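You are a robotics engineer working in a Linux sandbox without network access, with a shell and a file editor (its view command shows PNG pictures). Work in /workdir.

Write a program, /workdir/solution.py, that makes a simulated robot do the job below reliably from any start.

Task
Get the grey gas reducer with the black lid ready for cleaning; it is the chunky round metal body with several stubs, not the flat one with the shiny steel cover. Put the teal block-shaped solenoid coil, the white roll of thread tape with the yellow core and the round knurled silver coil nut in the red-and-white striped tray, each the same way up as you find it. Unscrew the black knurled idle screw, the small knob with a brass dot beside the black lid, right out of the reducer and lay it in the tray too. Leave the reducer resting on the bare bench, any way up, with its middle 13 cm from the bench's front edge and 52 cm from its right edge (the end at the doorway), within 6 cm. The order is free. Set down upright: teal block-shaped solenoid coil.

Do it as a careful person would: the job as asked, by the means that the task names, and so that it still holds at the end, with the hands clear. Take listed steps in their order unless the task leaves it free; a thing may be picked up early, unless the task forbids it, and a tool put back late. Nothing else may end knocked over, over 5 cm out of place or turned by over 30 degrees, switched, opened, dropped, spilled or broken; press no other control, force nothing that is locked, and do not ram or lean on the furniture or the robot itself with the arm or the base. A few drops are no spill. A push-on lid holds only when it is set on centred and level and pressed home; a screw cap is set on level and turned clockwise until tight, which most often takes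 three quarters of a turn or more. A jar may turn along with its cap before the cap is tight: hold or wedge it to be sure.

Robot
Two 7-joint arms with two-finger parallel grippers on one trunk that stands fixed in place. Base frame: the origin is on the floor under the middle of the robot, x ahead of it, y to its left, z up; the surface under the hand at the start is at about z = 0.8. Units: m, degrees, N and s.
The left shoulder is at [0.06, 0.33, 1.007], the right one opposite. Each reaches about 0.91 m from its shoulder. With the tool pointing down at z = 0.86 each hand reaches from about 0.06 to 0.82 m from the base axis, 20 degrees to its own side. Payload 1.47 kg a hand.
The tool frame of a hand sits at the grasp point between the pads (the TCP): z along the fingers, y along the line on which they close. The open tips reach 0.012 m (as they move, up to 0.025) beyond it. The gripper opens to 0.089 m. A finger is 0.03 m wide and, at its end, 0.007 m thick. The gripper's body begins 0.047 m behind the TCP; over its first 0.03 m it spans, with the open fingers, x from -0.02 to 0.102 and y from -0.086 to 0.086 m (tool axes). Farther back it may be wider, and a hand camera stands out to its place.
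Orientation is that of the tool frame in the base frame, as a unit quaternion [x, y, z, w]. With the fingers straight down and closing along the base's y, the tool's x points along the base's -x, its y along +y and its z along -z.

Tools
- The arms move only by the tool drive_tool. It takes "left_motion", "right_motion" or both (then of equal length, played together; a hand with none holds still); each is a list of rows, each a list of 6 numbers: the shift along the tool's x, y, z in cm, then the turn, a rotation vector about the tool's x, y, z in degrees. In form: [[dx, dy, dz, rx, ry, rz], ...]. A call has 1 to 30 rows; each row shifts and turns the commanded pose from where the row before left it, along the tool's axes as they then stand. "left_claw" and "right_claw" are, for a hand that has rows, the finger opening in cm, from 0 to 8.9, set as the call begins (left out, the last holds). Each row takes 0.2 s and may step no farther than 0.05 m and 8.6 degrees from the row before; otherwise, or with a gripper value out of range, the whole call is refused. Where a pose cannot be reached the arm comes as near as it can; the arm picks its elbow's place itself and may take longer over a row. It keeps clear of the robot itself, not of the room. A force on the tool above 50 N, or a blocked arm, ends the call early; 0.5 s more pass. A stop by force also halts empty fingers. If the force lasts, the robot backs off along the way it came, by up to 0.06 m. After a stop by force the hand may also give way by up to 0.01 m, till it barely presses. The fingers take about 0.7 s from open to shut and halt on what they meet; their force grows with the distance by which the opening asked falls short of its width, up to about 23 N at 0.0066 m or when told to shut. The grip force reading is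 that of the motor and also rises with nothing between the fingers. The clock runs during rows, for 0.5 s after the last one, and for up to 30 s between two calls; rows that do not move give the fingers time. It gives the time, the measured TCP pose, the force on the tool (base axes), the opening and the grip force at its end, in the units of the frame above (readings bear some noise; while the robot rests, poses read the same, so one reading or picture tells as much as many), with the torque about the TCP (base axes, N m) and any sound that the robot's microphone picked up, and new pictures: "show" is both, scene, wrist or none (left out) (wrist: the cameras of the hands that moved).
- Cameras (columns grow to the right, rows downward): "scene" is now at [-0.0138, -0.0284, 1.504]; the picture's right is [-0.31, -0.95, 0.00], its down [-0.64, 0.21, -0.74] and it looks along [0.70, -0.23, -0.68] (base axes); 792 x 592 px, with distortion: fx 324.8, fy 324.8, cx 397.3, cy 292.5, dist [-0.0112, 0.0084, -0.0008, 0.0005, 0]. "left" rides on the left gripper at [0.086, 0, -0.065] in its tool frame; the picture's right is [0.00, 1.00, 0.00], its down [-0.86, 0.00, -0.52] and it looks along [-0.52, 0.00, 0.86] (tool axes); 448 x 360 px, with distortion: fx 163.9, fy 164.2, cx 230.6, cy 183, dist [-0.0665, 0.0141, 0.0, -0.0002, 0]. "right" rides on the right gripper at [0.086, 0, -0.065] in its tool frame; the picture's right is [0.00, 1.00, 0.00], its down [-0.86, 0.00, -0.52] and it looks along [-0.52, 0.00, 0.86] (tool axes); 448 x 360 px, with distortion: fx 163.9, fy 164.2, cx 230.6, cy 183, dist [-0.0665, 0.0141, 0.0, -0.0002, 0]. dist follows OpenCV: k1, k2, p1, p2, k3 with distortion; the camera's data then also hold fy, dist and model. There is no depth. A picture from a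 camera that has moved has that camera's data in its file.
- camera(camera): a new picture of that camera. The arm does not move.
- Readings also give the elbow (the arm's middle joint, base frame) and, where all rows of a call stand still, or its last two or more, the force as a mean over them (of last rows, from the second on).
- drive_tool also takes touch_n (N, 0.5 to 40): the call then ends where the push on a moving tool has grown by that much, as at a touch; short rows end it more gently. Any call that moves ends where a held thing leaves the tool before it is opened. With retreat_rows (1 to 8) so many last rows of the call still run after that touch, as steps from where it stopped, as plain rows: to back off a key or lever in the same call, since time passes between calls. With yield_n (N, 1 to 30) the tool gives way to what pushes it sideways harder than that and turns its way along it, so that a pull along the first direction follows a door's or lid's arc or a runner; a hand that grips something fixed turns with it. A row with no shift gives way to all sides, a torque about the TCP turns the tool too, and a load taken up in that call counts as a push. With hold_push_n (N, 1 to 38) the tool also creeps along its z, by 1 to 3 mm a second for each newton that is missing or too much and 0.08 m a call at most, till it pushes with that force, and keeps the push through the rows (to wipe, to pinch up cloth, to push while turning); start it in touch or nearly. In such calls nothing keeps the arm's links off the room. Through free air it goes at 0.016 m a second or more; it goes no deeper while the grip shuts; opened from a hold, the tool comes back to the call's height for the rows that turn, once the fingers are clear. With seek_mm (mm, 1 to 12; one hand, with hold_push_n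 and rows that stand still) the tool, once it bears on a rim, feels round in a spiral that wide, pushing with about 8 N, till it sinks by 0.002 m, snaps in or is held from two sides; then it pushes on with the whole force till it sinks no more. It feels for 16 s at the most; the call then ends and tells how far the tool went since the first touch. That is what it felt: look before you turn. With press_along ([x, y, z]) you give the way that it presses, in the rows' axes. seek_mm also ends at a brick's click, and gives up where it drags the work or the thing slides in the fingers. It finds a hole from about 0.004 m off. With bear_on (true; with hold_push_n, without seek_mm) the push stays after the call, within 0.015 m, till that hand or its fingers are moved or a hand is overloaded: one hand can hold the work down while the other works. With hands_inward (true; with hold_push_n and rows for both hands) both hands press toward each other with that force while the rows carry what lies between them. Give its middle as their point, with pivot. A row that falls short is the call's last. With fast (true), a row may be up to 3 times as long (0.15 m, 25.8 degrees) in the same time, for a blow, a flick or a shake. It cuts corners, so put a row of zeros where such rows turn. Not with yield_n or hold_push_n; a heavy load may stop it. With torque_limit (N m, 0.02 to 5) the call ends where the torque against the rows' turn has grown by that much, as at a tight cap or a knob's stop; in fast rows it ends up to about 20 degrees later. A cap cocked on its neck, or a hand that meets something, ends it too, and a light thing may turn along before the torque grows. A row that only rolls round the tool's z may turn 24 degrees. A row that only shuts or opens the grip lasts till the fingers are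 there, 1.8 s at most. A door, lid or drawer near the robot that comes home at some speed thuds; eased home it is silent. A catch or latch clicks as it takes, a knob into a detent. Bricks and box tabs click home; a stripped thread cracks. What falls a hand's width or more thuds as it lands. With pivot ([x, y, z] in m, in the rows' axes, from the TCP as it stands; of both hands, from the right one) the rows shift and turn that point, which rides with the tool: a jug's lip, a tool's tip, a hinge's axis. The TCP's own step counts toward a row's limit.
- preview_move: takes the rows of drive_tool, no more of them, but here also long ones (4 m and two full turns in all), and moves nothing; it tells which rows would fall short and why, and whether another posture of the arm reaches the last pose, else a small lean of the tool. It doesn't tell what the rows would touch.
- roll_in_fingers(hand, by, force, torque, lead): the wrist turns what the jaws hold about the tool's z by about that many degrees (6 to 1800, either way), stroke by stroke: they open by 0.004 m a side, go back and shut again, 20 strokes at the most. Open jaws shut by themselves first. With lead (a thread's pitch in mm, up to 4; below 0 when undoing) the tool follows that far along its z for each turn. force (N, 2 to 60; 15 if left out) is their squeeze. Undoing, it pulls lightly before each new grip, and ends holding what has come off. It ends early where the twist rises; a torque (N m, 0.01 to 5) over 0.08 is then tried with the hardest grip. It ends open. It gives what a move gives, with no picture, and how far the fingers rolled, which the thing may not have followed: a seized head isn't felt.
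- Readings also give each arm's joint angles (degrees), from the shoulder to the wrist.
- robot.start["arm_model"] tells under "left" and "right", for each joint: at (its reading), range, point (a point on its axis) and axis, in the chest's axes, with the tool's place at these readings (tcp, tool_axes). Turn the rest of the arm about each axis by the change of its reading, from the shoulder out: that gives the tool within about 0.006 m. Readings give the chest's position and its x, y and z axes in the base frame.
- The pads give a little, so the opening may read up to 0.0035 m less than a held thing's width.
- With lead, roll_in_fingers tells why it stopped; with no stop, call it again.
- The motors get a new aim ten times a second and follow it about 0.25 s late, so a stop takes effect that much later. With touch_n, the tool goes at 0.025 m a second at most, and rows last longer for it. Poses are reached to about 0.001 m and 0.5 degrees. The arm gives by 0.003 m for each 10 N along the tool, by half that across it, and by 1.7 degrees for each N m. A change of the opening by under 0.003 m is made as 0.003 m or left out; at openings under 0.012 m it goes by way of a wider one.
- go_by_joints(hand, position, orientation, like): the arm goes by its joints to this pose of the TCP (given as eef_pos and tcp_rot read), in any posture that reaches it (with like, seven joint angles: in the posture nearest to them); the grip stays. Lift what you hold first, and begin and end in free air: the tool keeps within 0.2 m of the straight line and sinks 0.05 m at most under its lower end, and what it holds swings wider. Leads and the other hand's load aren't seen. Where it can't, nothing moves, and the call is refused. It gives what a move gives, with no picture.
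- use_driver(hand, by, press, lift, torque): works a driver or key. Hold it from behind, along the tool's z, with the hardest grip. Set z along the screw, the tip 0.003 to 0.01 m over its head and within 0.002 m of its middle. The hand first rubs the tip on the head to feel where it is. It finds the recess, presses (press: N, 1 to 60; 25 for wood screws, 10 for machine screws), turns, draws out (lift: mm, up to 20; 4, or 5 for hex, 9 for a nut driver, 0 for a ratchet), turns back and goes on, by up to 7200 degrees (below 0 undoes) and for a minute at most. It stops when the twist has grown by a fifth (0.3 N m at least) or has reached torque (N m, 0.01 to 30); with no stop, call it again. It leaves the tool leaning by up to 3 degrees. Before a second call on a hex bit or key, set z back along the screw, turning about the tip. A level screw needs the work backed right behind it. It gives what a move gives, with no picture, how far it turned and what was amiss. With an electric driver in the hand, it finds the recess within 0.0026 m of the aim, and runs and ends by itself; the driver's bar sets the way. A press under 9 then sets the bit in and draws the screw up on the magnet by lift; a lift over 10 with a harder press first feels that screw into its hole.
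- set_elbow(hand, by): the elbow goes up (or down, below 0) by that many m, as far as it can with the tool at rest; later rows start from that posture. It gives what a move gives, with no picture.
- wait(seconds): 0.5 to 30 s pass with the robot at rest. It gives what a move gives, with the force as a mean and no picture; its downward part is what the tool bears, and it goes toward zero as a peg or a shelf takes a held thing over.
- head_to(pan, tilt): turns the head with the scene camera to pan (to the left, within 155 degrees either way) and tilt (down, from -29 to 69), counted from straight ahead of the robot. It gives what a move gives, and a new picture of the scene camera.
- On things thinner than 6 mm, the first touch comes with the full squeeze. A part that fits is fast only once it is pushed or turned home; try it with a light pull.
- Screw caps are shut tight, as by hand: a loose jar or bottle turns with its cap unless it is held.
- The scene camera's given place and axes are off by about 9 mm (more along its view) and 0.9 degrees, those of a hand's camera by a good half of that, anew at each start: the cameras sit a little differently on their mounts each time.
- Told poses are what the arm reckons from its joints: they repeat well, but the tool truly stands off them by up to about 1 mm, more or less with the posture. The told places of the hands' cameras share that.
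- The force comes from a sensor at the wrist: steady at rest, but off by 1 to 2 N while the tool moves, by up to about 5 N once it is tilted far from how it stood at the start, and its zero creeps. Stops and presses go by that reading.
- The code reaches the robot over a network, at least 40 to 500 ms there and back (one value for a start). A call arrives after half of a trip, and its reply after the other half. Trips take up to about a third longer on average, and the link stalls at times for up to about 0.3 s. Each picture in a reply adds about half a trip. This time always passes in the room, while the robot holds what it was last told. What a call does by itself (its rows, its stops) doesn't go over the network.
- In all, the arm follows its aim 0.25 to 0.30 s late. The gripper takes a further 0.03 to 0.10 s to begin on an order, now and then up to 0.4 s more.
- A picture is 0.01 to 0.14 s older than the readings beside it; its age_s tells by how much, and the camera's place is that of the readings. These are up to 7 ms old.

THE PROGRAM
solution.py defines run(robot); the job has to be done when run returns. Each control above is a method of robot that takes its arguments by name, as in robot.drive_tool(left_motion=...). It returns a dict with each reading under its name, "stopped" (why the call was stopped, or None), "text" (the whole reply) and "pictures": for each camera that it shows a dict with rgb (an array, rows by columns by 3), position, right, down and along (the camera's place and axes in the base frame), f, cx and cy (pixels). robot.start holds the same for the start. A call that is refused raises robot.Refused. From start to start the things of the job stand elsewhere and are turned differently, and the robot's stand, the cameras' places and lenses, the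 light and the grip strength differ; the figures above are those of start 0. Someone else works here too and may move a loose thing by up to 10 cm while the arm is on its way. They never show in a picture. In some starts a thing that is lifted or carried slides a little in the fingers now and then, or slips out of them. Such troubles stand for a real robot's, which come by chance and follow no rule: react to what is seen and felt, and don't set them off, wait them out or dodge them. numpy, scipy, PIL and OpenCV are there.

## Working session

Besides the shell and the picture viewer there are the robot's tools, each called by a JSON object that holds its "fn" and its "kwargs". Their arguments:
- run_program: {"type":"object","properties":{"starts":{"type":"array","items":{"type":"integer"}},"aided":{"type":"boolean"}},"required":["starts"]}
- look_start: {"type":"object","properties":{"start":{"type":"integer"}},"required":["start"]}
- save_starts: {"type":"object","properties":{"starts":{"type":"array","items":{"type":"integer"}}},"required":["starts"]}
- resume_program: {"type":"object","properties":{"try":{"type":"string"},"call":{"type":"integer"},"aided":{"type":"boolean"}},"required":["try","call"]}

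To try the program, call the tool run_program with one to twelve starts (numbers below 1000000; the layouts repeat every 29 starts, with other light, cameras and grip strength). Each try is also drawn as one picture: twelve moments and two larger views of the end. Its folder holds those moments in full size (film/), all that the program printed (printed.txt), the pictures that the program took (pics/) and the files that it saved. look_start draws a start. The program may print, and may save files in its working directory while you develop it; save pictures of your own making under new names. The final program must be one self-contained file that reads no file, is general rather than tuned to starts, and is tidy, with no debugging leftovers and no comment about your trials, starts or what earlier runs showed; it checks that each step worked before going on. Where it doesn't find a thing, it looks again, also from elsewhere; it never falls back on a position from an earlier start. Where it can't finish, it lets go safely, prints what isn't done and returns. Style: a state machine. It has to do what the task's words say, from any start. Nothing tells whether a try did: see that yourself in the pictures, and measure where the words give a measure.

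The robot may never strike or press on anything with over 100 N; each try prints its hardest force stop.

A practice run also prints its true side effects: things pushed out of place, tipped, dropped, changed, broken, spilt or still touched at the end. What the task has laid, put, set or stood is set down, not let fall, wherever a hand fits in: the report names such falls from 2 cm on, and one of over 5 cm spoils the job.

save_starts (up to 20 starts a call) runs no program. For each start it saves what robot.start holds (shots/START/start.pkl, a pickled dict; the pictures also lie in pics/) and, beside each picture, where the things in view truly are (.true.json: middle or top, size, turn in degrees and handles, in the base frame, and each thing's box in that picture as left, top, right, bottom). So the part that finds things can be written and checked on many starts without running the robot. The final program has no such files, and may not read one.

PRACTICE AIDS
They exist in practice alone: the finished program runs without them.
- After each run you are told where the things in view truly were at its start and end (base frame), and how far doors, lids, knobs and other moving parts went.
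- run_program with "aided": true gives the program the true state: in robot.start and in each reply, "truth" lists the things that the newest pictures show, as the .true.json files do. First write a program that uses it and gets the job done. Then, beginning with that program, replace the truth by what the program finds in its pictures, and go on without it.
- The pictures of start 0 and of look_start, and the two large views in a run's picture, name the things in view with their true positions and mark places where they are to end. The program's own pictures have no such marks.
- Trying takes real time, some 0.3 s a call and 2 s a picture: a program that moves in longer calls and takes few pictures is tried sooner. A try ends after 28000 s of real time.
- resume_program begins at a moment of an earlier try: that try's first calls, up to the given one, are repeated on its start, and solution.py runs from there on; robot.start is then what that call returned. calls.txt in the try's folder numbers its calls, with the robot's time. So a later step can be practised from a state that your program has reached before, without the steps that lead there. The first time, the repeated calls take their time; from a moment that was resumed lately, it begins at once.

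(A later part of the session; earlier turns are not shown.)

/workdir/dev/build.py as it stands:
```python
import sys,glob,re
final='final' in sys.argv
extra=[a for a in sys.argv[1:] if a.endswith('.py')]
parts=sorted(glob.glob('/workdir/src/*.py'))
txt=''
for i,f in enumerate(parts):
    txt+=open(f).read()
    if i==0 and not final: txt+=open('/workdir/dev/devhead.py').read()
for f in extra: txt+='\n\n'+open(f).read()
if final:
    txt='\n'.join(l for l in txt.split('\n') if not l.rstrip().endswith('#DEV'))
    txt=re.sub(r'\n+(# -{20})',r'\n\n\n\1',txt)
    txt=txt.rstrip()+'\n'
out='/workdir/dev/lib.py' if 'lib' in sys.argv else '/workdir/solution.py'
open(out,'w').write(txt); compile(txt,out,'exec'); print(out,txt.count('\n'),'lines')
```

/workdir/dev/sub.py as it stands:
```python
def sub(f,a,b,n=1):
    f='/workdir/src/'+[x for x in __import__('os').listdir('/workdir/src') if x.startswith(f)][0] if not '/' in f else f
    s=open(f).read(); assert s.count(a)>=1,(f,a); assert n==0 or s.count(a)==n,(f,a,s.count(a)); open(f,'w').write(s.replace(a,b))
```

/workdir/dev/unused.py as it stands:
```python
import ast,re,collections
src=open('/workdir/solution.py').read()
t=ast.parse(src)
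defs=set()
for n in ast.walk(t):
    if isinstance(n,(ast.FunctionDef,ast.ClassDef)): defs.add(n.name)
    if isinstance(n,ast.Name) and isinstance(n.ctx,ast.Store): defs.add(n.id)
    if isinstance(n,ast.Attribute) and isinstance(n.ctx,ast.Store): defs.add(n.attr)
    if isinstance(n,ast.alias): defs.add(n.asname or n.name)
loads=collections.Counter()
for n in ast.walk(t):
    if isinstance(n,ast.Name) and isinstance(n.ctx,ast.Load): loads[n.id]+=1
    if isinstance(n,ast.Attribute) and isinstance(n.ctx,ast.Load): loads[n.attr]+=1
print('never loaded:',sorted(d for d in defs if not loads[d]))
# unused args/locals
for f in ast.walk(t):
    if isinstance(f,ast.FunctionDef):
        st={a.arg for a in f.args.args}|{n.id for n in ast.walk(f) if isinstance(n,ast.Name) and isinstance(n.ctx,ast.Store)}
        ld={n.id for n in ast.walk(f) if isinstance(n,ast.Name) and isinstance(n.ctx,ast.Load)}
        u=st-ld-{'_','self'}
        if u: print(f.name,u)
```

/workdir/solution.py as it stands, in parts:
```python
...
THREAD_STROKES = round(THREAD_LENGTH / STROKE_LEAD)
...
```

```bash
cd /workdir; cat src/20_view.py src/30_match.py src/35_looks.py
```

```text
# ---------------------------------------------------------------- pictures

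def hand_outline(opening):
    """The corners of the convex pieces of the gripper that its own camera sees, in the tool frame."""
    half, tip = min(opening, WIDE_OPEN) / 2, fingertip(min(opening, WIDE_OPEN))
    pieces = []
    for side in (-1, 1):
        for corners in (((half - 0.001, tip + 0.001), (half + 0.009, tip + 0.001), (half - 0.002, tip - 0.045),
                         (half + 0.016, tip - 0.045)),
                        ((half - 0.002, tip - 0.039), (half + 0.019, tip - 0.039), (0.008, -0.066),
                         (half + 0.036, -0.066))):
            pieces.append(np.array([(x, side * y, z) for x in (-0.017, 0.017) for y, z in corners]))
    return pieces + [np.array(list(itertools.product((-0.037, 0.037), (-0.07, 0.07), (-0.048, -0.075))))]


class View:
    """A picture with the camera that took it; hidden lists convex things (as points) that block its sight."""

    def __init__(self, picture, hidden, error=None):
        self.rgb = np.ascontiguousarray(picture["rgb"], np.uint8)
        self.K = np.array([[picture["f"], 0, picture["cx"]],
                           [0, picture.get("fy", picture["f"]), picture["cy"]], [0, 0, 1]], float)
        self.dist = np.array(picture.get("dist", np.zeros(5)), float)
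        u, _, vt = np.linalg.svd(np.column_stack([picture["right"], picture["down"], picture["along"]]))
        self.told = Pose(np.array(picture["position"], float), u @ vt)
        red, green, blue = np.moveaxis(cv2.GaussianBlur(np.float32(self.rgb), (0, 0), 0.6) + 8, -1, 0)
        self.tones = np.log(np.dstack([(red + green + blue) / 3, (red + green) / (2 * blue), red / green]))
        self.hidden = hidden
        self.correct(np.zeros(6) if error is None else error)

    def correct(self, error):
        """Applies the camera's mounting error: a shift and a rotation vector in its own axes."""
        self.p, self.R = compose(self.told, Pose(error[:3], Rotation.from_rotvec(error[3:]).as_matrix()))
        self.free = np.zeros(self.rgb.shape[:2], np.float32)
        self.free[2:-2, 2:-2] = 1
        for points in self.hidden:
            cv2.fillConvexPoly(self.free, cv2.convexHull(self.project(points).astype(np.int32)), 0)

    def sample(self, points):
        """The tones (light, yellow, red) at a table of points, and whether each of them is in sight."""
        pixels = np.float32(self.project(points))
        return (cv2.remap(self.tones, pixels, None, cv2.INTER_LINEAR),
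                cv2.remap(self.free, pixels, None, cv2.INTER_LINEAR))

    def project(self, points):
        q = (points - self.p) @ self.R
        depth = np.maximum(q[..., 2], 1e-3)
        x, y = np.clip(q[..., 0] / depth, -3, 3), np.clip(q[..., 1] / depth, -3, 3)
        k1, k2, p1, p2 = self.dist[:4]
        r2 = x * x + y * y
        gain = 1 + k1 * r2 + k2 * r2 * r2
        u = x * gain + 2 * p1 * x * y + p2 * (r2 + 2 * x * x)
        v = y * gain + p1 * (r2 + 2 * y * y) + 2 * p2 * x * y
        return np.stack([u * self.K[0, 0] + self.K[0, 2], v * self.K[1, 1] + self.K[1, 2]], -1)

    def directions(self, pixels):
        """The lines of sight through these pixels, in the camera's axes."""
        flat = cv2.undistortPointsIter(np.asarray(pixels, float).reshape(-1, 1, 2), self.K, self.dist, None, None,
                                       (cv2.TERM_CRITERIA_COUNT, 20, 0)).reshape(-1, 2)
        return np.column_stack([flat, np.ones(len(flat))])


def matched_directions(views):
    """For each pair of views, the lines of sight to the details that both show."""
    sift, details = cv2.SIFT_create(1200, contrastThreshold=0.012), []
    for view in views:
        grey = cv2.cvtColor(view.rgb, cv2.COLOR_RGB2GRAY)
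        grey = np.uint8(255 * np.clip(grey / np.percentile(grey, 99.5), 0, 1) ** 0.6)
        points, descriptors = sift.detectAndCompute(grey, cv2.erode(np.uint8(view.free), np.ones((21, 21))))
        if len(points) >= 10:
            pixels = np.array([point.pt for point in points]) - 0.25  # SIFT's places are a quarter pixel off
            details.append((view.told, view.directions(pixels), descriptors))
    for (a, rays_a, of_a), (b, rays_b, of_b) in itertools.combinations(details, 2):
        pairs = np.array([(best.queryIdx, best.trainIdx) for best, second in cv2.BFMatcher().knnMatch(of_a, of_b, 2)
                          if best.distance < 0.72 * second.distance])
        if len(pairs) and np.linalg.norm(a.p - b.p) > 0.02:
            yield a, b, rays_a[pairs[:, 0]], rays_b[pairs[:, 1]]


def mounting_error(views):
    """How a hand's camera really sits: the correction that makes the lines of sight to common details meet."""
    matches, scale = list(matched_directions(views)), np.repeat([0.005, 0.01], 3)

    def misses(x):
        mount = Pose(x[:3] * scale[0], Rotation.from_rotvec(x[3:] * scale[3]).as_matrix())
        pixels = [0.3 * x]
        for a, b, rays_a, rays_b in matches:
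            a, b = compose(a, mount), compose(b, mount)
            normal_a, normal_b = np.cross(b.p - a.p, rays_a @ a.R.T), np.cross(b.p - a.p, rays_b @ b.R.T)
            slope = np.hypot(*(np.linalg.norm((n @ c.R)[:, :2], axis=1) for n, c in ((normal_b, a), (normal_a, b))))
            pixels.append((normal_a * (rays_b @ b.R.T)).sum(1) / slope * views[0].K[0, 0])
        return np.concatenate(pixels)

    x = np.zeros(6)
    for tolerance in (2.0, 0.6, 0.3):
        x = least_squares(misses, x, loss="cauchy", f_scale=tolerance).x
    log('   calib', (abs(misses(x)) < 0.7).sum(), len(misses(x)), (x * scale * [1000, 1000, 1000, 57.3, 57.3, 57.3]).round(2))  #DEV
    if (abs(misses(x)) < 0.7).sum() < 100:
        raise Setback("too few details were seen twice to calibrate the camera")
    return x * scale


# ---------------------------------------------------------------- matching edges

# A thing is known by its edges. Each sample of an edge has a point, the direction out of its face, the face's normal,
# the change of tones to expect (as weights), and whether it only shows where the face is on the thing's outline.
Edges = namedtuple("Edges", "points outward facing contrast outline")
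LIGHT, YELLOW, RED, LIGHT_OR_DARK = np.eye(4)


def edge_samples(points, outward, facing, contrast, outline):
    count = len(points)
    vectors = (np.broadcast_to(vector, (count, np.shape(vector)[-1])) for vector in (outward, facing, contrast))
    return Edges(np.asarray(points) / 1000, *vectors, np.full(count, outline))


def circle(centre, facing, radius, contrast, count=20, outline=False):
    """The edge of a round face; sizes in mm."""
    axes, angles = frame(facing, Y if abs(facing[0]) > 0.9 else X), np.arange(count) * 2 * np.pi / count
    outward = np.outer(np.cos(angles), axes[:, 0]) + np.outer(np.sin(angles), axes[:, 1])
    return edge_samples(np.array(centre) + radius * outward, outward, facing, contrast, outline)


def line(start, end, outward, facing, contrast, count, outline=False):
    return edge_samples(np.linspace(start, end, count), outward, facing, contrast, outline)


def rectangle(centre, u, v, contrast, count, outline=False):
    """The edge of the face that spans centre ± u ± v; sizes in mm."""
    centre, facing = np.array(centre, float), unit(np.cross(u, v))
    return joined(*(line(centre + out - 0.8 * along, centre + out + 0.8 * along, unit(out), facing, contrast, count,
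                         outline) for out, along in ((u, v), (-u, v), (v, u), (-v, u))))


def joined(*edges):
    return Edges(*(np.concatenate(column) for column in zip(*edges)))


def silhouette(top, foot):
    """The outline of an upright thing, from the edges of its top and of its underside."""
    return joined(top, foot._replace(outward=foot.facing, facing=foot.outward))


def response(change, contrast):
    """How well a change of tones across an edge answers to the expected contrast, from -1 to 1."""
    return np.tanh((change * contrast[..., :3]).sum(-1) + abs(change[..., 0]) * contrast[..., 3])


def evidence(edges, poses, views, spread=0.0):
    """For each pose, how many samples of the edges show in the views, and how many are in sight."""
    turns = np.array([pose.R.T for pose in poses])
    points = edges.points @ turns + np.array([pose.p for pose in poses])[:, None]
    outward, facing = edges.outward @ turns, edges.facing @ turns
    shown = in_sight = 0.0
    for view in views:
        distance = np.linalg.norm(view.p - points, axis=-1, keepdims=True)
        toward = (view.p - points) / distance
        frontal, sideways = (facing * toward).sum(-1, keepdims=True), (outward * toward).sum(-1, keepdims=True)
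        across = (frontal * outward - sideways * facing) / np.hypot(frontal, sideways)
        reach = across * np.maximum(spread, 1.2 * distance / view.K[0, 0])
        (inside, free_inside), (outside, free_outside) = view.sample(points - reach), view.sample(points + reach)
        weight = np.where(edges.outline[:, None], np.clip(0.5 - 8 * sideways, 0, 1) * np.clip(0.5 + 8 * frontal, 0, 1),
                          np.clip(3 * frontal - 0.3, 0, 1))[..., 0] * free_inside * free_outside
        shown = shown + (weight * response(inside - outside, edges.contrast)).sum(1)
        in_sight = in_sight + weight.sum(1)
    return shown, in_sight


def agreement(edges, poses, views, spread=0.0, doubt=0.1):
    """For each pose, how well the edges show in the views: 1 for all of them clearly, 0 for chance. Doubt marks down
    the poses of which little is in sight."""
    shown, in_sight = evidence(edges, poses, views, spread)
    return shown / (in_sight + doubt * len(edges.points))


def refine(edges, pose, views, freedom, spread=0.0):
    """Climbs to the best agreement nearby. freedom names what may change: x, y, z, and a, b, c for turns about them."""
    size = np.sqrt(((edges.points - edges.points.mean(0)) ** 2).sum(1).mean())
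    pivot = edges.points.mean(0)
    axes = np.eye(6)[["xyzabc".index(letter) for letter in freedom]]
    pairs = [a + sign * b for a, b in itertools.combinations(axes, 2) for sign in (-1, 1)]
    moves = np.vstack([axes, *pairs])
    moves = np.vstack([np.zeros(6), moves, -moves])
    step = max(spread, 0.001)
    for _ in range(60):
        turned = Rotation.from_rotvec(moves[:, 3:] * step / size).as_matrix() @ pose.R
        poses = [Pose(pose.p + step * move[:3] + (pose.R - R) @ pivot, R) for move, R in zip(moves, turned)]
        scores = agreement(edges, poses, views, spread)
        best = int(np.argmax(scores))
        pose = poses[best]
        if best == 0:
            step /= 2
            if step < max(spread / 3, 0.00012):
                break
    return pose, float(scores[best])


def scan(edges, views, low, high, height, spread, count=10):
    """The best few places between the corners low and high for edges that lie flat at this height."""
    cell = 0.7 * spread
    margin = int(abs(edges.points[:, :2]).max() / cell) + 3
    xs, ys = (np.arange(a - margin * cell, b + margin * cell, cell) for a, b in zip(low, high))
    grid = np.stack([*np.meshgrid(xs, ys, indexing="ij"), np.full((len(xs), len(ys)), height)], -1)
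    samples = [view.sample(grid) for view in views]
    seen = sum(free for _, free in samples)
    tones = sum(tones * free[..., None] for tones, free in samples) / np.maximum(seen, 1e-3)[..., None]
    tones[seen < 0.9] = np.nan

    def window(offset):
        i, j = margin + np.round(offset[:2] / cell).astype(int)
        return tones[i:i + len(xs) - 2 * margin, j:j + len(ys) - 2 * margin]

    score = sum(np.nan_to_num(response(window(point - spread * out) - window(point + spread * out), contrast))
                for point, out, contrast in zip(edges.points, edges.outward, np.float32(edges.contrast)))
    peaks = np.argwhere((score == ndimage.maximum_filter(score, 7)) & (score > 0.15 * len(edges.points)))
    peaks = peaks[np.argsort(-score[tuple(peaks.T)])[:count]] + margin
    return [np.array([xs[i], ys[j], height]) for i, j in peaks]



# ---------------------------------------------------------------- finding the things

# A look of a thing: its edges; a mark on it, and the flat blob as which the mark shows from above; how roughly
# (m) the blob is looked for; the attitudes that the thing may lie in and the step (degrees) in which they are turned;
# what a fit may change; the least agreement that counts as seen.
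Look = namedtuple("Look", "edges mark blob spread attitudes step freedom least")
UPRIGHT = [np.eye(3)]


def blob(radius, contrast):
    return circle((0, 0, 0), Z, radius, contrast)


def dark_cylinder(radius, half):
    return silhouette(*(circle(half * end, end, radius, -3 * LIGHT, 24, outline=True) for end in (Z, -Z)))


def rim(centre, facing, radius, contrast, count):
    """The edge of a cylinder's end, from whichever side it is on the outline."""
    edge = circle(centre, facing, radius, contrast, count, outline=True)
    return silhouette(edge, edge)


def flanks(start, end, radius, facing, contrast, count):
    """The long edges of a cylinder round the x axis, as seen from the facing side."""
    return joined(*(line(start * X + radius * side, end * X + radius * side, side, facing, contrast, count)
                    for side in (np.cross(facing, X), np.cross(X, facing))))


def tape_look():
    edges = joined(circle(8 * Z, Z, 18.5, 3 * YELLOW, 32), circle(8 * Z, Z, 13.3, -2 * LIGHT, 12),
                   circle(8 * Z, Z, 28, 2 * LIGHT, 24, outline=True))
    return Look(edges, 0.008 * Z, blob(18, 3 * YELLOW), 0.004, UPRIGHT + [turn_about(X, 35)], 30, "xyzab", 0.5)


def coil_looks():
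    """Upright with all its details, or tipped over and known by its box alone."""
    x, y, z = 19.4 * X, 17.6 * Y, 18.6 * Z
    faces = [rectangle(sign * centre, sign * u, v, -3 * RED, 4, outline=True)
             for centre, u, v in ((z, x, y), (x, y, z), (y, z, x)) for sign in (-1, 1)]
    terminals = [line(root + side * half, root + side * half + 7 * X, side * unit(half), sign * facing,
                      2 * (LIGHT + YELLOW + RED), 3)
                 for root in np.array([(22.5, -8, 10), (22.5, 8, 10)]) for facing, half in ((Y, 1.5 * Z), (Z, 3.1 * Y))
                 for side in (-1, 1) for sign in (-1, 1)]
    bores = [circle(19.8 * end, end, 5.3, -2 * LIGHT, 16) for end in (Z, -Z)]
    edges = joined(circle(20 * Z, Z, 12, 3 * RED, 24), *bores, *faces, *terminals)
    tipped = [turn_about(X, 90), turn_about(Y, 69)]
    return [Look(edges, 0.02 * Z, blob(12, 3 * RED), 0.003, UPRIGHT, 10, "xyzabc", 0.42),
            Look(joined(*faces), np.zeros(3), blob(21, -2 * RED), 0.006, tipped, 15, "xyzabc", 0.45)]


def nut_looks():
    """Light on a dark ground, where the middle circle speaks against a spanner's ring, or dark in the tray."""
    top = 6.5 * Z
    hole = circle(top, Z, 3.7, -3 * LIGHT)
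    light = joined(hole, circle(top, Z, 7.2, 1.5 * LIGHT, 10), circle(top, Z, 11, 3 * LIGHT, 24))
    dark = joined(hole, dark_cylinder(11, 6.5))
    return [Look(light, top / 1000, light, 0.002, UPRIGHT, 360, "xyz", 0.5),
            Look(dark, top / 1000, joined(hole, blob(12, -3 * LIGHT)), 0.002, UPRIGHT, 360, "xyz", 0.45)]


def screw_looks():
    """Lying, or standing on its knob, which may be lighter or darker than the ground."""
    knob, brass, shaft = 3 * (LIGHT_OR_DARK - YELLOW), 3 * YELLOW + 0.5 * LIGHT, blob(4, 4 * YELLOW)
    ends = joined(rim(-7 * X, -X, 9.3, knob, 12), rim(7 * X, X, 9.3, knob, 12), rim(25 * X, X, 4, brass, 10))
    lying = joined(ends, flanks(-6, 6, 9.8, Z, knob, 5), flanks(13, 24, 4.3, Z, brass, 8))
    on_end = joined(ends, *(flanks(13, 24, 4.3, side, brass, 12) for side in (Y, Z, -Y, -Z)))
    return [Look(lying, 0.0183 * X, shaft, 0.003, UPRIGHT, 15, "xyzc", 0.48),
            Look(on_end, 0.0183 * X, shaft, 0.003, [turn_about(Y, -90)], 360, "xyz", 0.48)]


def tray_look():
    edges = silhouette(rectangle(21 * Z, 99 * X, 55.6 * Y, 1.5 * (LIGHT + RED), 24, outline=True),
                       rectangle(0 * Z, -96 * X, 53 * Y, 1.5 * (LIGHT + RED), 24, outline=True))
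    return Look(edges, 0.01 * Z, blob(80, LIGHT), 0.032, UPRIGHT, 10, "xyzc", 0.46)


def reducer_look():
    plug = np.array([71.5, -61.4, 20.8])
    bores = [joined(circle(centre, Z, inner, -2 * LIGHT, 12), circle(centre, Z, outer, 2 * LIGHT, 12, outline=True))
             for centre, inner, outer in (((41.1, -22.1, 93.9), 3.8, 8.0), ((-32.3, -22.3, 94.9), 3.4, 7.7),
                                          ((3.8, -21.5, 68.0), 7.9, 14.4))]
    bolts = [circle(centre, -Y, 3.7, 2 * LIGHT, 6)
             for centre in ((75.6, -54.4, -18.4), (40.4, -53.9, 44.9), (-31.9, -54.0, 45.6))]
    edges = joined(*bores, *bolts, circle(plug, -Y, 8, 2 * YELLOW + LIGHT))
    rolled = [turn_about(Y, roll) @ REDUCER_STANCE.R for roll in range(-32, 33, 4)]  # a pin may stand on something
    return Look(edges, plug / 1000, blob(7, 2 * YELLOW + LIGHT), 0.003, rolled, 3, "xyzabc", 0.43)


LOOKS = {"tray": [tray_look()], "reducer": [reducer_look()], "tape": [tape_look()], "coil": coil_looks(),
         "nut": nut_looks(), "screw": screw_looks()}
KNOB, TRAY = dark_cylinder(9.0, 6.5), LOOKS["tray"][0].edges
BENCH_END = line(0 * X, 300 * X, -Y, Z, -LIGHT, 40)


def settled(name, pose):
    """The pose without a slight lean that is only noise, and not sunk into the bench."""
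    if tilt_of(pose.R) < 12:
        yaw = azimuth_of(pose.R[:, 0])
        pose = Pose(pose.p, rz(yaw % 180 if name == "tray" else yaw))
    return pose if name == "reducer" else shifted(pose, max(BENCH_Z - foot_of(name, pose), 0.0) * Z)


def is_plausible(name, pose, others):
    """Whether a thing at this pose rests on something, with its middle in no other solid thing."""
    return -0.008 < foot_of(name, pose) - BENCH_Z < 0.03 and all(
        np.linalg.norm(placed(SURFACES[other], place) - pose.p, axis=1).min() > 0.009
        for other, place in others.items() if name != other and "tray" not in (name, other))


def best_fit(name, starts, views, others):
    """Fits the starts (look, pose, spread); of those that are plausible and show well enough, the one of which most
    shows."""
    best, most = None, 0.0
    notes = []  #DEV
    for look, pose, spread in starts:
        freedom = [way for way in look.freedom if len(views) > 1 or way in "xyc"]  # one view tells no height
        while spread > 0.0015:
            pose, spread = refine(look.edges, pose, views, freedom, spread)[0], spread / 2.5
        pose, score = refine(look.edges, pose, views, freedom)
        shown = evidence(look.edges, [pose], views)[0][0]
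        notes.append((is_plausible(name, pose, others), score, shown, pose))  #DEV
        if (score > look.least and shown > max(most, 0.1 * min(len(views), 3) * len(look.edges.points))
                and is_plausible(name, pose, others)):
            best, most = pose, shown
    dev_seen(name, best, notes, len(views))  #DEV
    return None if best is None else settled(name, best)


def track(name, pose, views, others, strictness):
    """Where a thing is if it is still about at this pose, else None."""
    looks = [look._replace(least=strictness * look.least) for look in LOOKS[name]
             if any(abs(tilt_of(attitude) - tilt_of(pose.R)) < 45 for attitude in look.attitudes)]
    return best_fit(name, [(look, pose, 0.003) for look in looks], views, others)


def search(name, views, low, high, others):
    """Where a thing is between the corners low and high, or None."""
    starts = []
    for look in LOOKS[name]:
        guesses = []
        for attitude in look.attitudes:
            height = placed(look.mark, standing(name, attitude, (BENCH_Z + 0.003) * Z))[2]
            turns = [rz(yaw) @ attitude for yaw in range(0, 360, look.step)]
            for mark in scan(look.blob, views, low, high, height, look.spread):
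                poses = [Pose(mark - R @ look.mark, R) for R in turns]
                scores = agreement(look.edges, poses, views, look.spread, doubt=0.7)
                peaks = np.flatnonzero(scores >= np.maximum(np.roll(scores, 1), np.roll(scores, -1)))
                guesses += [(scores[peak], poses[peak]) for peak in peaks]
        guesses.sort(key=lambda guess: -guess[0])
        starts += [(look, pose, look.spread) for _, pose in guesses[:6 + 2 * len(look.attitudes)]]
    found = best_fit(name, starts, views, others)
    if name == "coil" and found is not None and not is_upright(found):  # the details tell which way round the box is
        twins = [Pose(found.p, found.R @ turn) for turn in Rotation.create_group("O").as_matrix()]
        return best_fit(name, [(LOOKS[name][0], twin, 0.002) for twin in twins], views, others)
    return found


def is_missing(edges, pose, view, spread):
    """Whether the view has this pose well in sight and the edges are not there, give or take the spread."""
    (shown,), (in_sight,) = evidence(edges, [pose], [view], spread)
    log('   shows %.2f of %.0f' % (shown / max(in_sight, 1), in_sight))  #DEV
    return in_sight > 0.15 * len(edges.points) and shown < 0.37 * in_sight


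def find_corner(views, low, high):
    """The bench's front right corner, with x along its right edge, or None. That edge is dark against the floor; the
    front edge is the line square to it across which the tones change most, whichever way."""
    fits = [refine(BENCH_END, Pose(point, np.eye(3)), views, "yc", 0.005)
            for point in scan(BENCH_END, views, low, high, BENCH_Z, 0.008)]
    end, score = max(fits, key=lambda fit: fit[1], default=(None, 0.0))
    if score < 0.3:
        return None
    inward = end.R[:, 0]
    corners = end.p + np.outer(np.arange(low[0], high[0], 0.002) - end.p[0], inward)
    lines = corners[:, None] + np.outer(np.arange(0.01, 0.6, 0.004), end.R[:, 1])
    shown = in_sight = 0.0
    for view in views:
        (inside, free_inside), (outside, free_outside) = (view.sample(lines + by * inward) for by in (0.005, -0.005))
        change = ndimage.uniform_filter1d((inside - outside) * (free_inside * free_outside)[..., None], 15, axis=1)
        shown = shown + np.tanh(np.linalg.norm(change * (2, 8, 8), axis=-1)).sum(1)
        in_sight = in_sight + (free_inside * free_outside).sum(1)
    scores = shown / (in_sight + lines.shape[1])
    log('   corner', corners[np.argmax(scores)].round(3), round(azimuth_of(inward), 1), round(score, 2), scores.max().round(2))  #DEV
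    return Pose(corners[np.argmax(scores)], end.R) if scores.max() > 0.5 else None
```

```bash
cd /workdir; python3 - <<'E'
import sys; sys.path.insert(0,'dev')
from sub import sub
sub('50', 'self.strokes >= THREAD_STROKES - 2 and', 'self.strokes >= THREAD_STROKES - 3 and')
E
cp -r src old/src_057; python3 dev/build.py final; python3 dev/unused.py; awk 'length>120' solution.py | wc -l; grep -n -i -E "DEV|log\(|truth|open\(|pickle|start [0-9]|trial" solution.py; python3 -m pyflakes solution.py 2>&1 | head; cat dev/endm.py; cp solution.py old/final_058.py
```

```text
/workdir/solution.py 1579 lines
never loaded: ['_', '__init__', 'approach_part', 'approach_screw', 'carry', 'choose', 'finish', 'grip_reducer', 'inspect', 'pick_part', 'set_down', 'survey', 'unscrew']
0
536:        self.tones = np.log(np.dstack([(red + green + blue) / 3, (red + green) / (2 * blue), red / green]))
python3.13: No module named pyflakes
import sys, glob, numpy as np, cv2, os
# montage of the last four right-camera pictures (tray inspection) of each try
runs = sys.argv[1:]
rows=[]
for r in runs:
    fs = sorted(glob.glob(f'runs/{r}/pics/*_right.png'), key=lambda f:int(os.path.basename(f).split('_')[0]))[-4:]
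    ims=[]
    for f in fs:
        im=cv2.imread(f)
        c=im[183-85:183+85, 230-115:230+115]
        c=cv2.resize(c,None,fx=2,fy=2,interpolation=cv2.INTER_CUBIC)
        cv2.putText(c,r+' '+os.path.basename(f)[:3],(4,16),cv2.FONT_HERSHEY_SIMPLEX,0.55,(0,255,0),1)
        ims.append(c)
    rows.append(np.hstack(ims))
cv2.imwrite('dev/m.png',np.vstack(rows))
```

{"fn": "run_program", "kwargs": {"starts": [122,123,124,125,126,127,128,129,130,131,132,133]}}

```text
start 122: the program ran to its end; ended at 760 s after 400 calls; force stops 0; side effects: none; picture: runs/058_start122/film.png
truly, at the start (base frame, m): teal solenoid coil middle [0.545, -0.102, 0.825], turned -125.0 degrees; striped card tray top [0.36, -0.17, 0.802], turned -90.0 degrees; thread tape spool middle [0.524, 0.076, 0.813], turned 95.0 degrees; knurled coil nut middle [0.605, -0.16, 0.811], turned -90.0 degrees; black-lidded gas reducer middle [0.683, -0.018, 0.857], turned 168.0 degrees; bench front strip top [0.36, 0.18, 0.8], turned -90.0 degrees; black knurled idle screw middle [0.607, -0.031, 0.912], turned 168.0 degrees; striped card tray middle [0.36, -0.17, 0.81], turned -90.0 degrees; hex key middle [0.525, -0.231, 0.807], turned -88.0 degrees; green screwdriver middle [0.562, -0.316, 0.817], turned -107.0 degrees
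truly, at the end (base frame, m): teal solenoid coil middle [0.365, -0.22, 0.824], turned -179.0 degrees; striped card tray top [0.36, -0.17, 0.802], turned -90.0 degrees; thread tape spool middle [0.364, -0.168, 0.812], turned 94.0 degrees; knurled coil nut middle [0.35, -0.116, 0.81], turned -104.0 degrees; black-lidded gas reducer middle [0.361, 0.074, 0.852], turned -177.0 degrees; bench front strip top [0.36, 0.18, 0.8], turned -90.0 degrees; cotton waste wad middle [0.572, 0.658, 0.82]; probe rod middle [0.734, 0.675, 0.806], slid to -0.0 (shut -0.085, open 0.0); blue jar lid middle [0.705, -0.412, 0.813], turned -90.0 degrees
truly, parts that move: probe rod slides from -85 (shut) to 0 (open) mm: -0 at the start, -0 to -0 on the way, -0 at the end; pliers jaw turns from 0 (shut) to 32 (open) degrees: 0 at the start, 0 to 0 on the way, 0 at the end

start 123: the program ran to its end; ended at 818 s after 360 calls; force stops 0; side effects: none; picture: runs/058_start123/film.png
truly, at the start (base frame, m): teal solenoid coil middle [0.595, -0.052, 0.825], turned -125.0 degrees; striped card tray top [0.41, -0.12, 0.802], turned -90.0 degrees; thread tape spool middle [0.57, 0.122, 0.813], turned -63.0 degrees; knurled coil nut middle [0.655, -0.11, 0.811], turned -90.0 degrees; black-lidded gas reducer middle [0.733, 0.032, 0.857], turned 168.0 degrees; bench front strip top [0.41, 0.23, 0.8], turned -90.0 degrees; black knurled idle screw middle [0.657, 0.019, 0.912], turned 168.0 degrees; striped card tray middle [0.41, -0.12, 0.81], turned -90.0 degrees; hex key middle [0.575, -0.181, 0.807], turned -88.0 degrees
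truly, at the end (base frame, m): teal solenoid coil middle [0.412, -0.169, 0.824], turned 180.0 degrees; striped card tray top [0.41, -0.12, 0.802], turned -90.0 degrees; thread tape spool middle [0.412, -0.119, 0.812], turned -69.0 degrees; knurled coil nut middle [0.398, -0.062, 0.81], turned -90.0 degrees; black-lidded gas reducer middle [0.412, 0.12, 0.852], turned -177.0 degrees; bench front strip top [0.41, 0.23, 0.8], turned -90.0 degrees; cotton waste wad middle [0.622, 0.708, 0.82]
truly, parts that move: pliers jaw turns from 0 (shut) to 32 (open) degrees: 0 at the start, 0 to 0 on the way, 0 at the end

start 124: the program ran to its end; ended at 660 s after 360 calls; force stops 0; side effects: none; picture: runs/058_start124/film.png
truly, at the start (base frame, m): teal solenoid coil middle [0.595, -0.052, 0.825], turned -125.0 degrees; striped card tray top [0.41, -0.12, 0.802], turned -90.0 degrees; thread tape spool middle [0.57, 0.055, 0.813], turned -15.0 degrees; knurled coil nut middle [0.655, -0.11, 0.811], turned -90.0 degrees; black-lidded gas reducer middle [0.733, 0.032, 0.857], turned 168.0 degrees; bench front strip top [0.41, 0.23, 0.8], turned -90.0 degrees; striped card tray middle [0.41, -0.12, 0.81], turned -90.0 degrees; black knurled idle screw middle [0.657, 0.019, 0.912], turned 168.0 degrees; hex key middle [0.575, -0.181, 0.807], turned -88.0 degrees; green screwdriver middle [0.612, -0.266, 0.817], turned -107.0 degrees
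truly, at the end (base frame, m): teal solenoid coil middle [0.413, -0.163, 0.824], turned -180.0 degrees; striped card tray top [0.41, -0.12, 0.802], turned -90.0 degrees; thread tape spool middle [0.413, -0.116, 0.812], turned -15.0 degrees; knurled coil nut middle [0.398, -0.057, 0.81], turned -166.0 degrees; black-lidded gas reducer middle [0.411, 0.122, 0.852], turned -178.0 degrees; bench front strip top [0.41, 0.23, 0.8], turned -90.0 degrees; cotton waste wad middle [0.622, 0.708, 0.82]
truly, parts that move: pliers jaw turns from 0 (shut) to 32 (open) degrees: 0 at the start, 0 to 0 on the way, 0 at the end

start 125: the program ran to its end; ended at 687 s after 342 calls; force stops 0; side effects: none; picture: runs/058_start125/film.png
truly, at the start (base frame, m): teal solenoid coil middle [0.545, -0.052, 0.825], turned -125.0 degrees; striped card tray top [0.36, -0.12, 0.802], turned -90.0 degrees; thread tape spool middle [0.531, 0.036, 0.813], turned 76.0 degrees; knurled coil nut middle [0.605, -0.11, 0.811], turned -90.0 degrees; black-lidded gas reducer middle [0.683, 0.032, 0.857], turned 168.0 degrees; bench front strip top [0.36, 0.23, 0.8], turned -90.0 degrees; striped card tray middle [0.36, -0.12, 0.81], turned -90.0 degrees; black knurled idle screw middle [0.607, 0.019, 0.912], turned 168.0 degrees; hex key middle [0.525, -0.181, 0.807], turned -88.0 degrees; green screwdriver middle [0.562, -0.266, 0.817], turned -107.0 degrees; 19 mm spanner middle [0.655, -0.238, 0.809], turned -87.0 degrees
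truly, at the end (base frame, m): teal solenoid coil middle [0.365, -0.165, 0.824], turned 180.0 degrees; striped card tray top [0.36, -0.12, 0.802], turned -90.0 degrees; thread tape spool middle [0.364, -0.118, 0.812], turned 76.0 degrees; knurled coil nut middle [0.35, -0.062, 0.81], turned -91.0 degrees; black-lidded gas reducer middle [0.364, 0.122, 0.852], turned -177.0 degrees; bench front strip top [0.36, 0.23, 0.8], turned -90.0 degrees; cotton waste wad middle [0.572, 0.708, 0.82]; floral cloth middle [0.668, 0.378, 0.804], its own corners [[0.484, 0.584, 0.801], [0.499, 0.17, 0.801], [0.843, 0.17, 0.801], [0.827, 0.594, 0.801]], 84% lying open; probe rod middle [0.734, 0.725, 0.806], slid to -0.0 (shut -0.085, open 0.0)
truly, parts that move: probe rod slides from -85 (shut) to 0 (open) mm: -0 at the start, -0 to -0 on the way, -0 at the end; pliers jaw turns from 0 (shut) to 32 (open) degrees: 0 at the start, 0 to 0 on the way, 0 at the end

start 126: the program ran to its end; ended at 659 s after 337 calls; force stops 0; side effects: none; picture: runs/058_start126/film.png
truly, at the start (base frame, m): teal solenoid coil middle [0.645, -0.002, 0.825], turned -125.0 degrees; striped card tray top [0.46, -0.07, 0.802], turned -90.0 degrees; thread tape spool middle [0.623, 0.074, 0.813], turned -2.0 degrees; knurled coil nut middle [0.705, -0.06, 0.811], turned -90.0 degrees; black-lidded gas reducer middle [0.783, 0.082, 0.857], turned 168.0 degrees; bench front strip top [0.46, 0.28, 0.8], turned -90.0 degrees; striped card tray middle [0.46, -0.07, 0.81], turned -90.0 degrees; hex key middle [0.625, -0.131, 0.807], turned -88.0 degrees; black knurled idle screw middle [0.707, 0.069, 0.912], turned 168.0 degrees; green screwdriver middle [0.662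, -0.216, 0.817], turned -107.0 degrees
truly, at the end (base frame, m): teal solenoid coil middle [0.462, -0.119, 0.824], turned 179.0 degrees; striped card tray top [0.46, -0.07, 0.802], turned -90.0 degrees; thread tape spool middle [0.461, -0.069, 0.812], turned 14.0 degrees; knurled coil nut middle [0.448, -0.016, 0.81], turned -90.0 degrees; black-lidded gas reducer middle [0.46, 0.169, 0.852], turned -177.0 degrees; bench front strip top [0.46, 0.28, 0.8], turned -90.0 degrees; cotton waste wad middle [0.672, 0.758, 0.82]
truly, parts that move: pliers jaw turns from 0 (shut) to 32 (open) degrees: 0 at the start, 0 to 0 on the way, 0 at the end

start 127: the program ran to its end; ended at 730 s after 377 calls; force stops 0; side effects: none; picture: runs/058_start127/film.png
truly, at the start (base frame, m): teal solenoid coil middle [0.595, -0.052, 0.825], turned -125.0 degrees; striped card tray top [0.41, -0.12, 0.802], turned -90.0 degrees; thread tape spool middle [0.577, 0.097, 0.813], turned -81.0 degrees; knurled coil nut middle [0.655, -0.11, 0.811], turned -90.0 degrees; black-lidded gas reducer middle [0.733, 0.033, 0.857], turned 168.0 degrees; bench front strip top [0.41, 0.23, 0.8], turned -90.0 degrees; striped card tray middle [0.41, -0.12, 0.81], turned -90.0 degrees; black knurled idle screw middle [0.657, 0.02, 0.912], turned 168.0 degrees; hex key middle [0.575, -0.181, 0.807], turned -88.0 degrees
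truly, at the end (base frame, m): teal solenoid coil middle [0.412, -0.164, 0.824], turned -180.0 degrees; striped card tray top [0.41, -0.12, 0.802], turned -90.0 degrees; thread tape spool middle [0.413, -0.118, 0.812], turned -66.0 degrees; knurled coil nut middle [0.399, -0.063, 0.81], turned -31.0 degrees; black-lidded gas reducer middle [0.425, 0.118, 0.852], turned 173.0 degrees; bench front strip top [0.41, 0.23, 0.8], turned -90.0 degrees; cotton waste wad middle [0.622, 0.708, 0.82]
truly, parts that move: pliers jaw turns from 0 (shut) to 32 (open) degrees: 0 at the start, 0 to 0 on the way, 0 at the end

start 128: the program ran to its end; ended at 742 s after 338 calls; force stops 0; side effects: none; picture: runs/058_start128/film.png
truly, at the start (base frame, m): teal solenoid coil middle [0.595, -0.052, 0.825], turned -125.0 degrees; striped card tray top [0.41, -0.12, 0.802], turned -90.0 degrees; thread tape spool middle [0.569, 0.051, 0.813], turned -171.0 degrees; knurled coil nut middle [0.655, -0.11, 0.811], turned -90.0 degrees; black-lidded gas reducer middle [0.733, 0.033, 0.857], turned 168.0 degrees; bench front strip top [0.41, 0.23, 0.8], turned -90.0 degrees; black knurled idle screw middle [0.657, 0.02, 0.912], turned 168.0 degrees; striped card tray middle [0.41, -0.12, 0.81], turned -90.0 degrees; hex key middle [0.575, -0.181, 0.807], turned -88.0 degrees
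truly, at the end (base frame, m): teal solenoid coil middle [0.412, -0.17, 0.824], turned -180.0 degrees; striped card tray top [0.41, -0.12, 0.802], turned -90.0 degrees; thread tape spool middle [0.411, -0.12, 0.812], turned -170.0 degrees; knurled coil nut middle [0.399, -0.064, 0.81], turned -88.0 degrees; black-lidded gas reducer middle [0.411, 0.121, 0.852], turned -177.0 degrees; bench front strip top [0.41, 0.23, 0.8], turned -90.0 degrees; cotton waste wad middle [0.622, 0.708, 0.82]
truly, parts that move: pliers jaw turns from 0 (shut) to 32 (open) degrees: 0 at the start, 0 to 0 on the way, 0 at the end

start 129: the program ran to its end; ended at 653 s after 363 calls; force stops 0; side effects: none; picture: runs/058_start129/film.png
truly, at the start (base frame, m): teal solenoid coil middle [0.645, -0.052, 0.825], turned -125.0 degrees; striped card tray top [0.46, -0.12, 0.802], turned -90.0 degrees; thread tape spool middle [0.625, 0.119, 0.813], turned -147.0 degrees; knurled coil nut middle [0.705, -0.11, 0.811], turned -90.0 degrees; black-lidded gas reducer middle [0.783, 0.032, 0.857], turned 168.0 degrees; bench front strip top [0.46, 0.23, 0.8], turned -90.0 degrees; striped card tray middle [0.46, -0.12, 0.81], turned -90.0 degrees; hex key middle [0.625, -0.181, 0.807], turned -88.0 degrees
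truly, at the end (base frame, m): teal solenoid coil middle [0.462, -0.166, 0.824], turned 180.0 degrees; striped card tray top [0.46, -0.12, 0.802], turned -90.0 degrees; thread tape spool middle [0.462, -0.117, 0.812], turned -13.0 degrees; knurled coil nut middle [0.448, -0.065, 0.81], turned -91.0 degrees; black-lidded gas reducer middle [0.468, 0.121, 0.852], turned 175.0 degrees; bench front strip top [0.46, 0.23, 0.8], turned -90.0 degrees; cotton waste wad middle [0.672, 0.708, 0.82]
truly, parts that move: pliers jaw turns from 0 (shut) to 32 (open) degrees: 0 at the start, 0 to 0 on the way, 0 at the end

start 130: the program ran to its end; ended at 662 s after 358 calls; force stops 0; side effects: none; picture: runs/058_start130/film.png
truly, at the start (base frame, m): teal solenoid coil middle [0.595, -0.052, 0.825], turned -125.0 degrees; striped card tray top [0.41, -0.12, 0.802], turned -90.0 degrees; thread tape spool middle [0.581, 0.056, 0.813], turned -87.0 degrees; knurled coil nut middle [0.655, -0.11, 0.811], turned -90.0 degrees; black-lidded gas reducer middle [0.733, 0.032, 0.857], turned 168.0 degrees; bench front strip top [0.41, 0.23, 0.8], turned -90.0 degrees; striped card tray middle [0.41, -0.12, 0.81], turned -90.0 degrees; black knurled idle screw middle [0.657, 0.019, 0.912], turned 168.0 degrees; hex key middle [0.575, -0.181, 0.807], turned -88.0 degrees
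truly, at the end (base frame, m): teal solenoid coil middle [0.406, -0.171, 0.824], turned -90.0 degrees; striped card tray top [0.41, -0.12, 0.802], turned -90.0 degrees; thread tape spool middle [0.413, -0.12, 0.812], turned -88.0 degrees; knurled coil nut middle [0.398, -0.062, 0.81], turned -104.0 degrees; black-lidded gas reducer middle [0.416, 0.119, 0.852], turned -179.0 degrees; bench front strip top [0.41, 0.23, 0.8], turned -90.0 degrees; cotton waste wad middle [0.622, 0.708, 0.82]
truly, parts that move: pliers jaw turns from 0 (shut) to 32 (open) degrees: 0 at the start, 0 to 0 on the way, 0 at the end

start 131: the program ran to its end; ended at 645 s after 344 calls; force stops 0; side effects: none; picture: runs/058_start131/film.png
truly, at the start (base frame, m): teal solenoid coil middle [0.645, -0.052, 0.825], turned -125.0 degrees; striped card tray top [0.46, -0.12, 0.802], turned -90.0 degrees; thread tape spool middle [0.63, 0.095, 0.813], turned -179.0 degrees; knurled coil nut middle [0.705, -0.11, 0.811], turned -90.0 degrees; black-lidded gas reducer middle [0.783, 0.032, 0.857], turned 168.0 degrees; bench front strip top [0.46, 0.23, 0.8], turned -90.0 degrees; striped card tray middle [0.46, -0.12, 0.81], turned -90.0 degrees; hex key middle [0.625, -0.181, 0.807], turned -88.0 degrees; black knurled idle screw middle [0.707, 0.019, 0.912], turned 168.0 degrees
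truly, at the end (base frame, m): teal solenoid coil middle [0.463, -0.166, 0.824], turned 180.0 degrees; striped card tray top [0.46, -0.12, 0.802], turned -90.0 degrees; thread tape spool middle [0.463, -0.118, 0.812], turned 166.0 degrees; knurled coil nut middle [0.448, -0.062, 0.81], turned -90.0 degrees; black-lidded gas reducer middle [0.464, 0.121, 0.852], turned -178.0 degrees; bench front strip top [0.46, 0.23, 0.8], turned -90.0 degrees; cotton waste wad middle [0.672, 0.708, 0.82]
truly, parts that move: pliers jaw turns from 0 (shut) to 32 (open) degrees: 0 at the start, 0 to 0 on the way, 0 at the end

start 132: the program ran to its end; ended at 630 s after 345 calls; force stops 0; side effects: none; picture: runs/058_start132/film.png
truly, at the start (base frame, m): teal solenoid coil middle [0.595, -0.052, 0.825], turned -125.0 degrees; striped card tray top [0.41, -0.12, 0.802], turned -90.0 degrees; thread tape spool middle [0.572, 0.047, 0.813], turned 176.0 degrees; knurled coil nut middle [0.655, -0.11, 0.811], turned -90.0 degrees; black-lidded gas reducer middle [0.733, 0.032, 0.857], turned 168.0 degrees; bench front strip top [0.41, 0.23, 0.8], turned -90.0 degrees; striped card tray middle [0.41, -0.12, 0.81], turned -90.0 degrees; black knurled idle screw middle [0.657, 0.019, 0.912], turned 168.0 degrees; hex key middle [0.575, -0.181, 0.807], turned -88.0 degrees; green screwdriver middle [0.612, -0.266, 0.817], turned -107.0 degrees
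truly, at the end (base frame, m): teal solenoid coil middle [0.413, -0.166, 0.824], turned 179.0 degrees; striped card tray top [0.41, -0.12, 0.802], turned -90.0 degrees; thread tape spool middle [0.412, -0.117, 0.812], turned 175.0 degrees; knurled coil nut middle [0.397, -0.062, 0.81], turned -104.0 degrees; black-lidded gas reducer middle [0.412, 0.123, 0.852], turned -177.0 degrees; bench front strip top [0.41, 0.23, 0.8], turned -90.0 degrees; cotton waste wad middle [0.622, 0.708, 0.82]
truly, parts that move: pliers jaw turns from 0 (shut) to 32 (open) degrees: 0 at the start, 0 to 0 on the way, 0 at the end

start 133: the program ran to its end; ended at 660 s after 339 calls; force stops 0; side effects: none; picture: runs/058_start133/film.png
truly, at the start (base frame, m): teal solenoid coil middle [0.595, -0.002, 0.825], turned -125.0 degrees; striped card tray top [0.41, -0.07, 0.802], turned -90.0 degrees; thread tape spool middle [0.572, 0.121, 0.813], turned 12.0 degrees; knurled coil nut middle [0.655, -0.06, 0.811], turned -90.0 degrees; black-lidded gas reducer middle [0.733, 0.082, 0.857], turned 168.0 degrees; bench front strip top [0.41, 0.28, 0.8], turned -90.0 degrees; striped card tray middle [0.41, -0.07, 0.81], turned -90.0 degrees; hex key middle [0.575, -0.131, 0.807], turned -88.0 degrees; green screwdriver middle [0.612, -0.216, 0.817], turned -107.0 degrees; black knurled idle screw middle [0.657, 0.069, 0.912], turned 168.0 degrees
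truly, at the end (base frame, m): teal solenoid coil middle [0.412, -0.115, 0.824], turned -180.0 degrees; striped card tray top [0.41, -0.07, 0.802], turned -90.0 degrees; thread tape spool middle [0.412, -0.068, 0.812], turned 12.0 degrees; knurled coil nut middle [0.399, -0.013, 0.81], turned -103.0 degrees; black-lidded gas reducer middle [0.41, 0.17, 0.852], turned -177.0 degrees; bench front strip top [0.41, 0.28, 0.8], turned -90.0 degrees; cotton waste wad middle [0.622, 0.758, 0.82]; floral cloth middle [0.718, 0.428, 0.804], its own corners [[0.534, 0.634, 0.801], [0.549, 0.22, 0.801], [0.893, 0.22, 0.801], [0.877, 0.644, 0.801]], 84% lying open
truly, parts that move: pliers jaw turns from 0 (shut) to 32 (open) degrees: 0 at the start, 0 to 0 on the way, 0 at the end
```

```bash
cd /workdir; for s in $(seq 122 133); do echo "== $s: $(cat runs/058_start$s/printed.txt | head -5)"; done; python3 dev/endm.py 058_start122 058_start123 058_start124 058_start125; cp dev/m.png dev/m1.png; python3 dev/endm.py 058_start126 058_start127 058_start128 058_start129; cp dev/m.png dev/m2.png; python3 dev/endm.py 058_start130 058_start131 058_start132 058_start133; cp dev/m.png dev/m3.png
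```

```text
== 122: 
== 123: 
== 124: 
== 125: 
== 126: 
== 127: 
== 128: 
== 129: 
== 130: 
== 131: 
== 132: 
== 133: 
```

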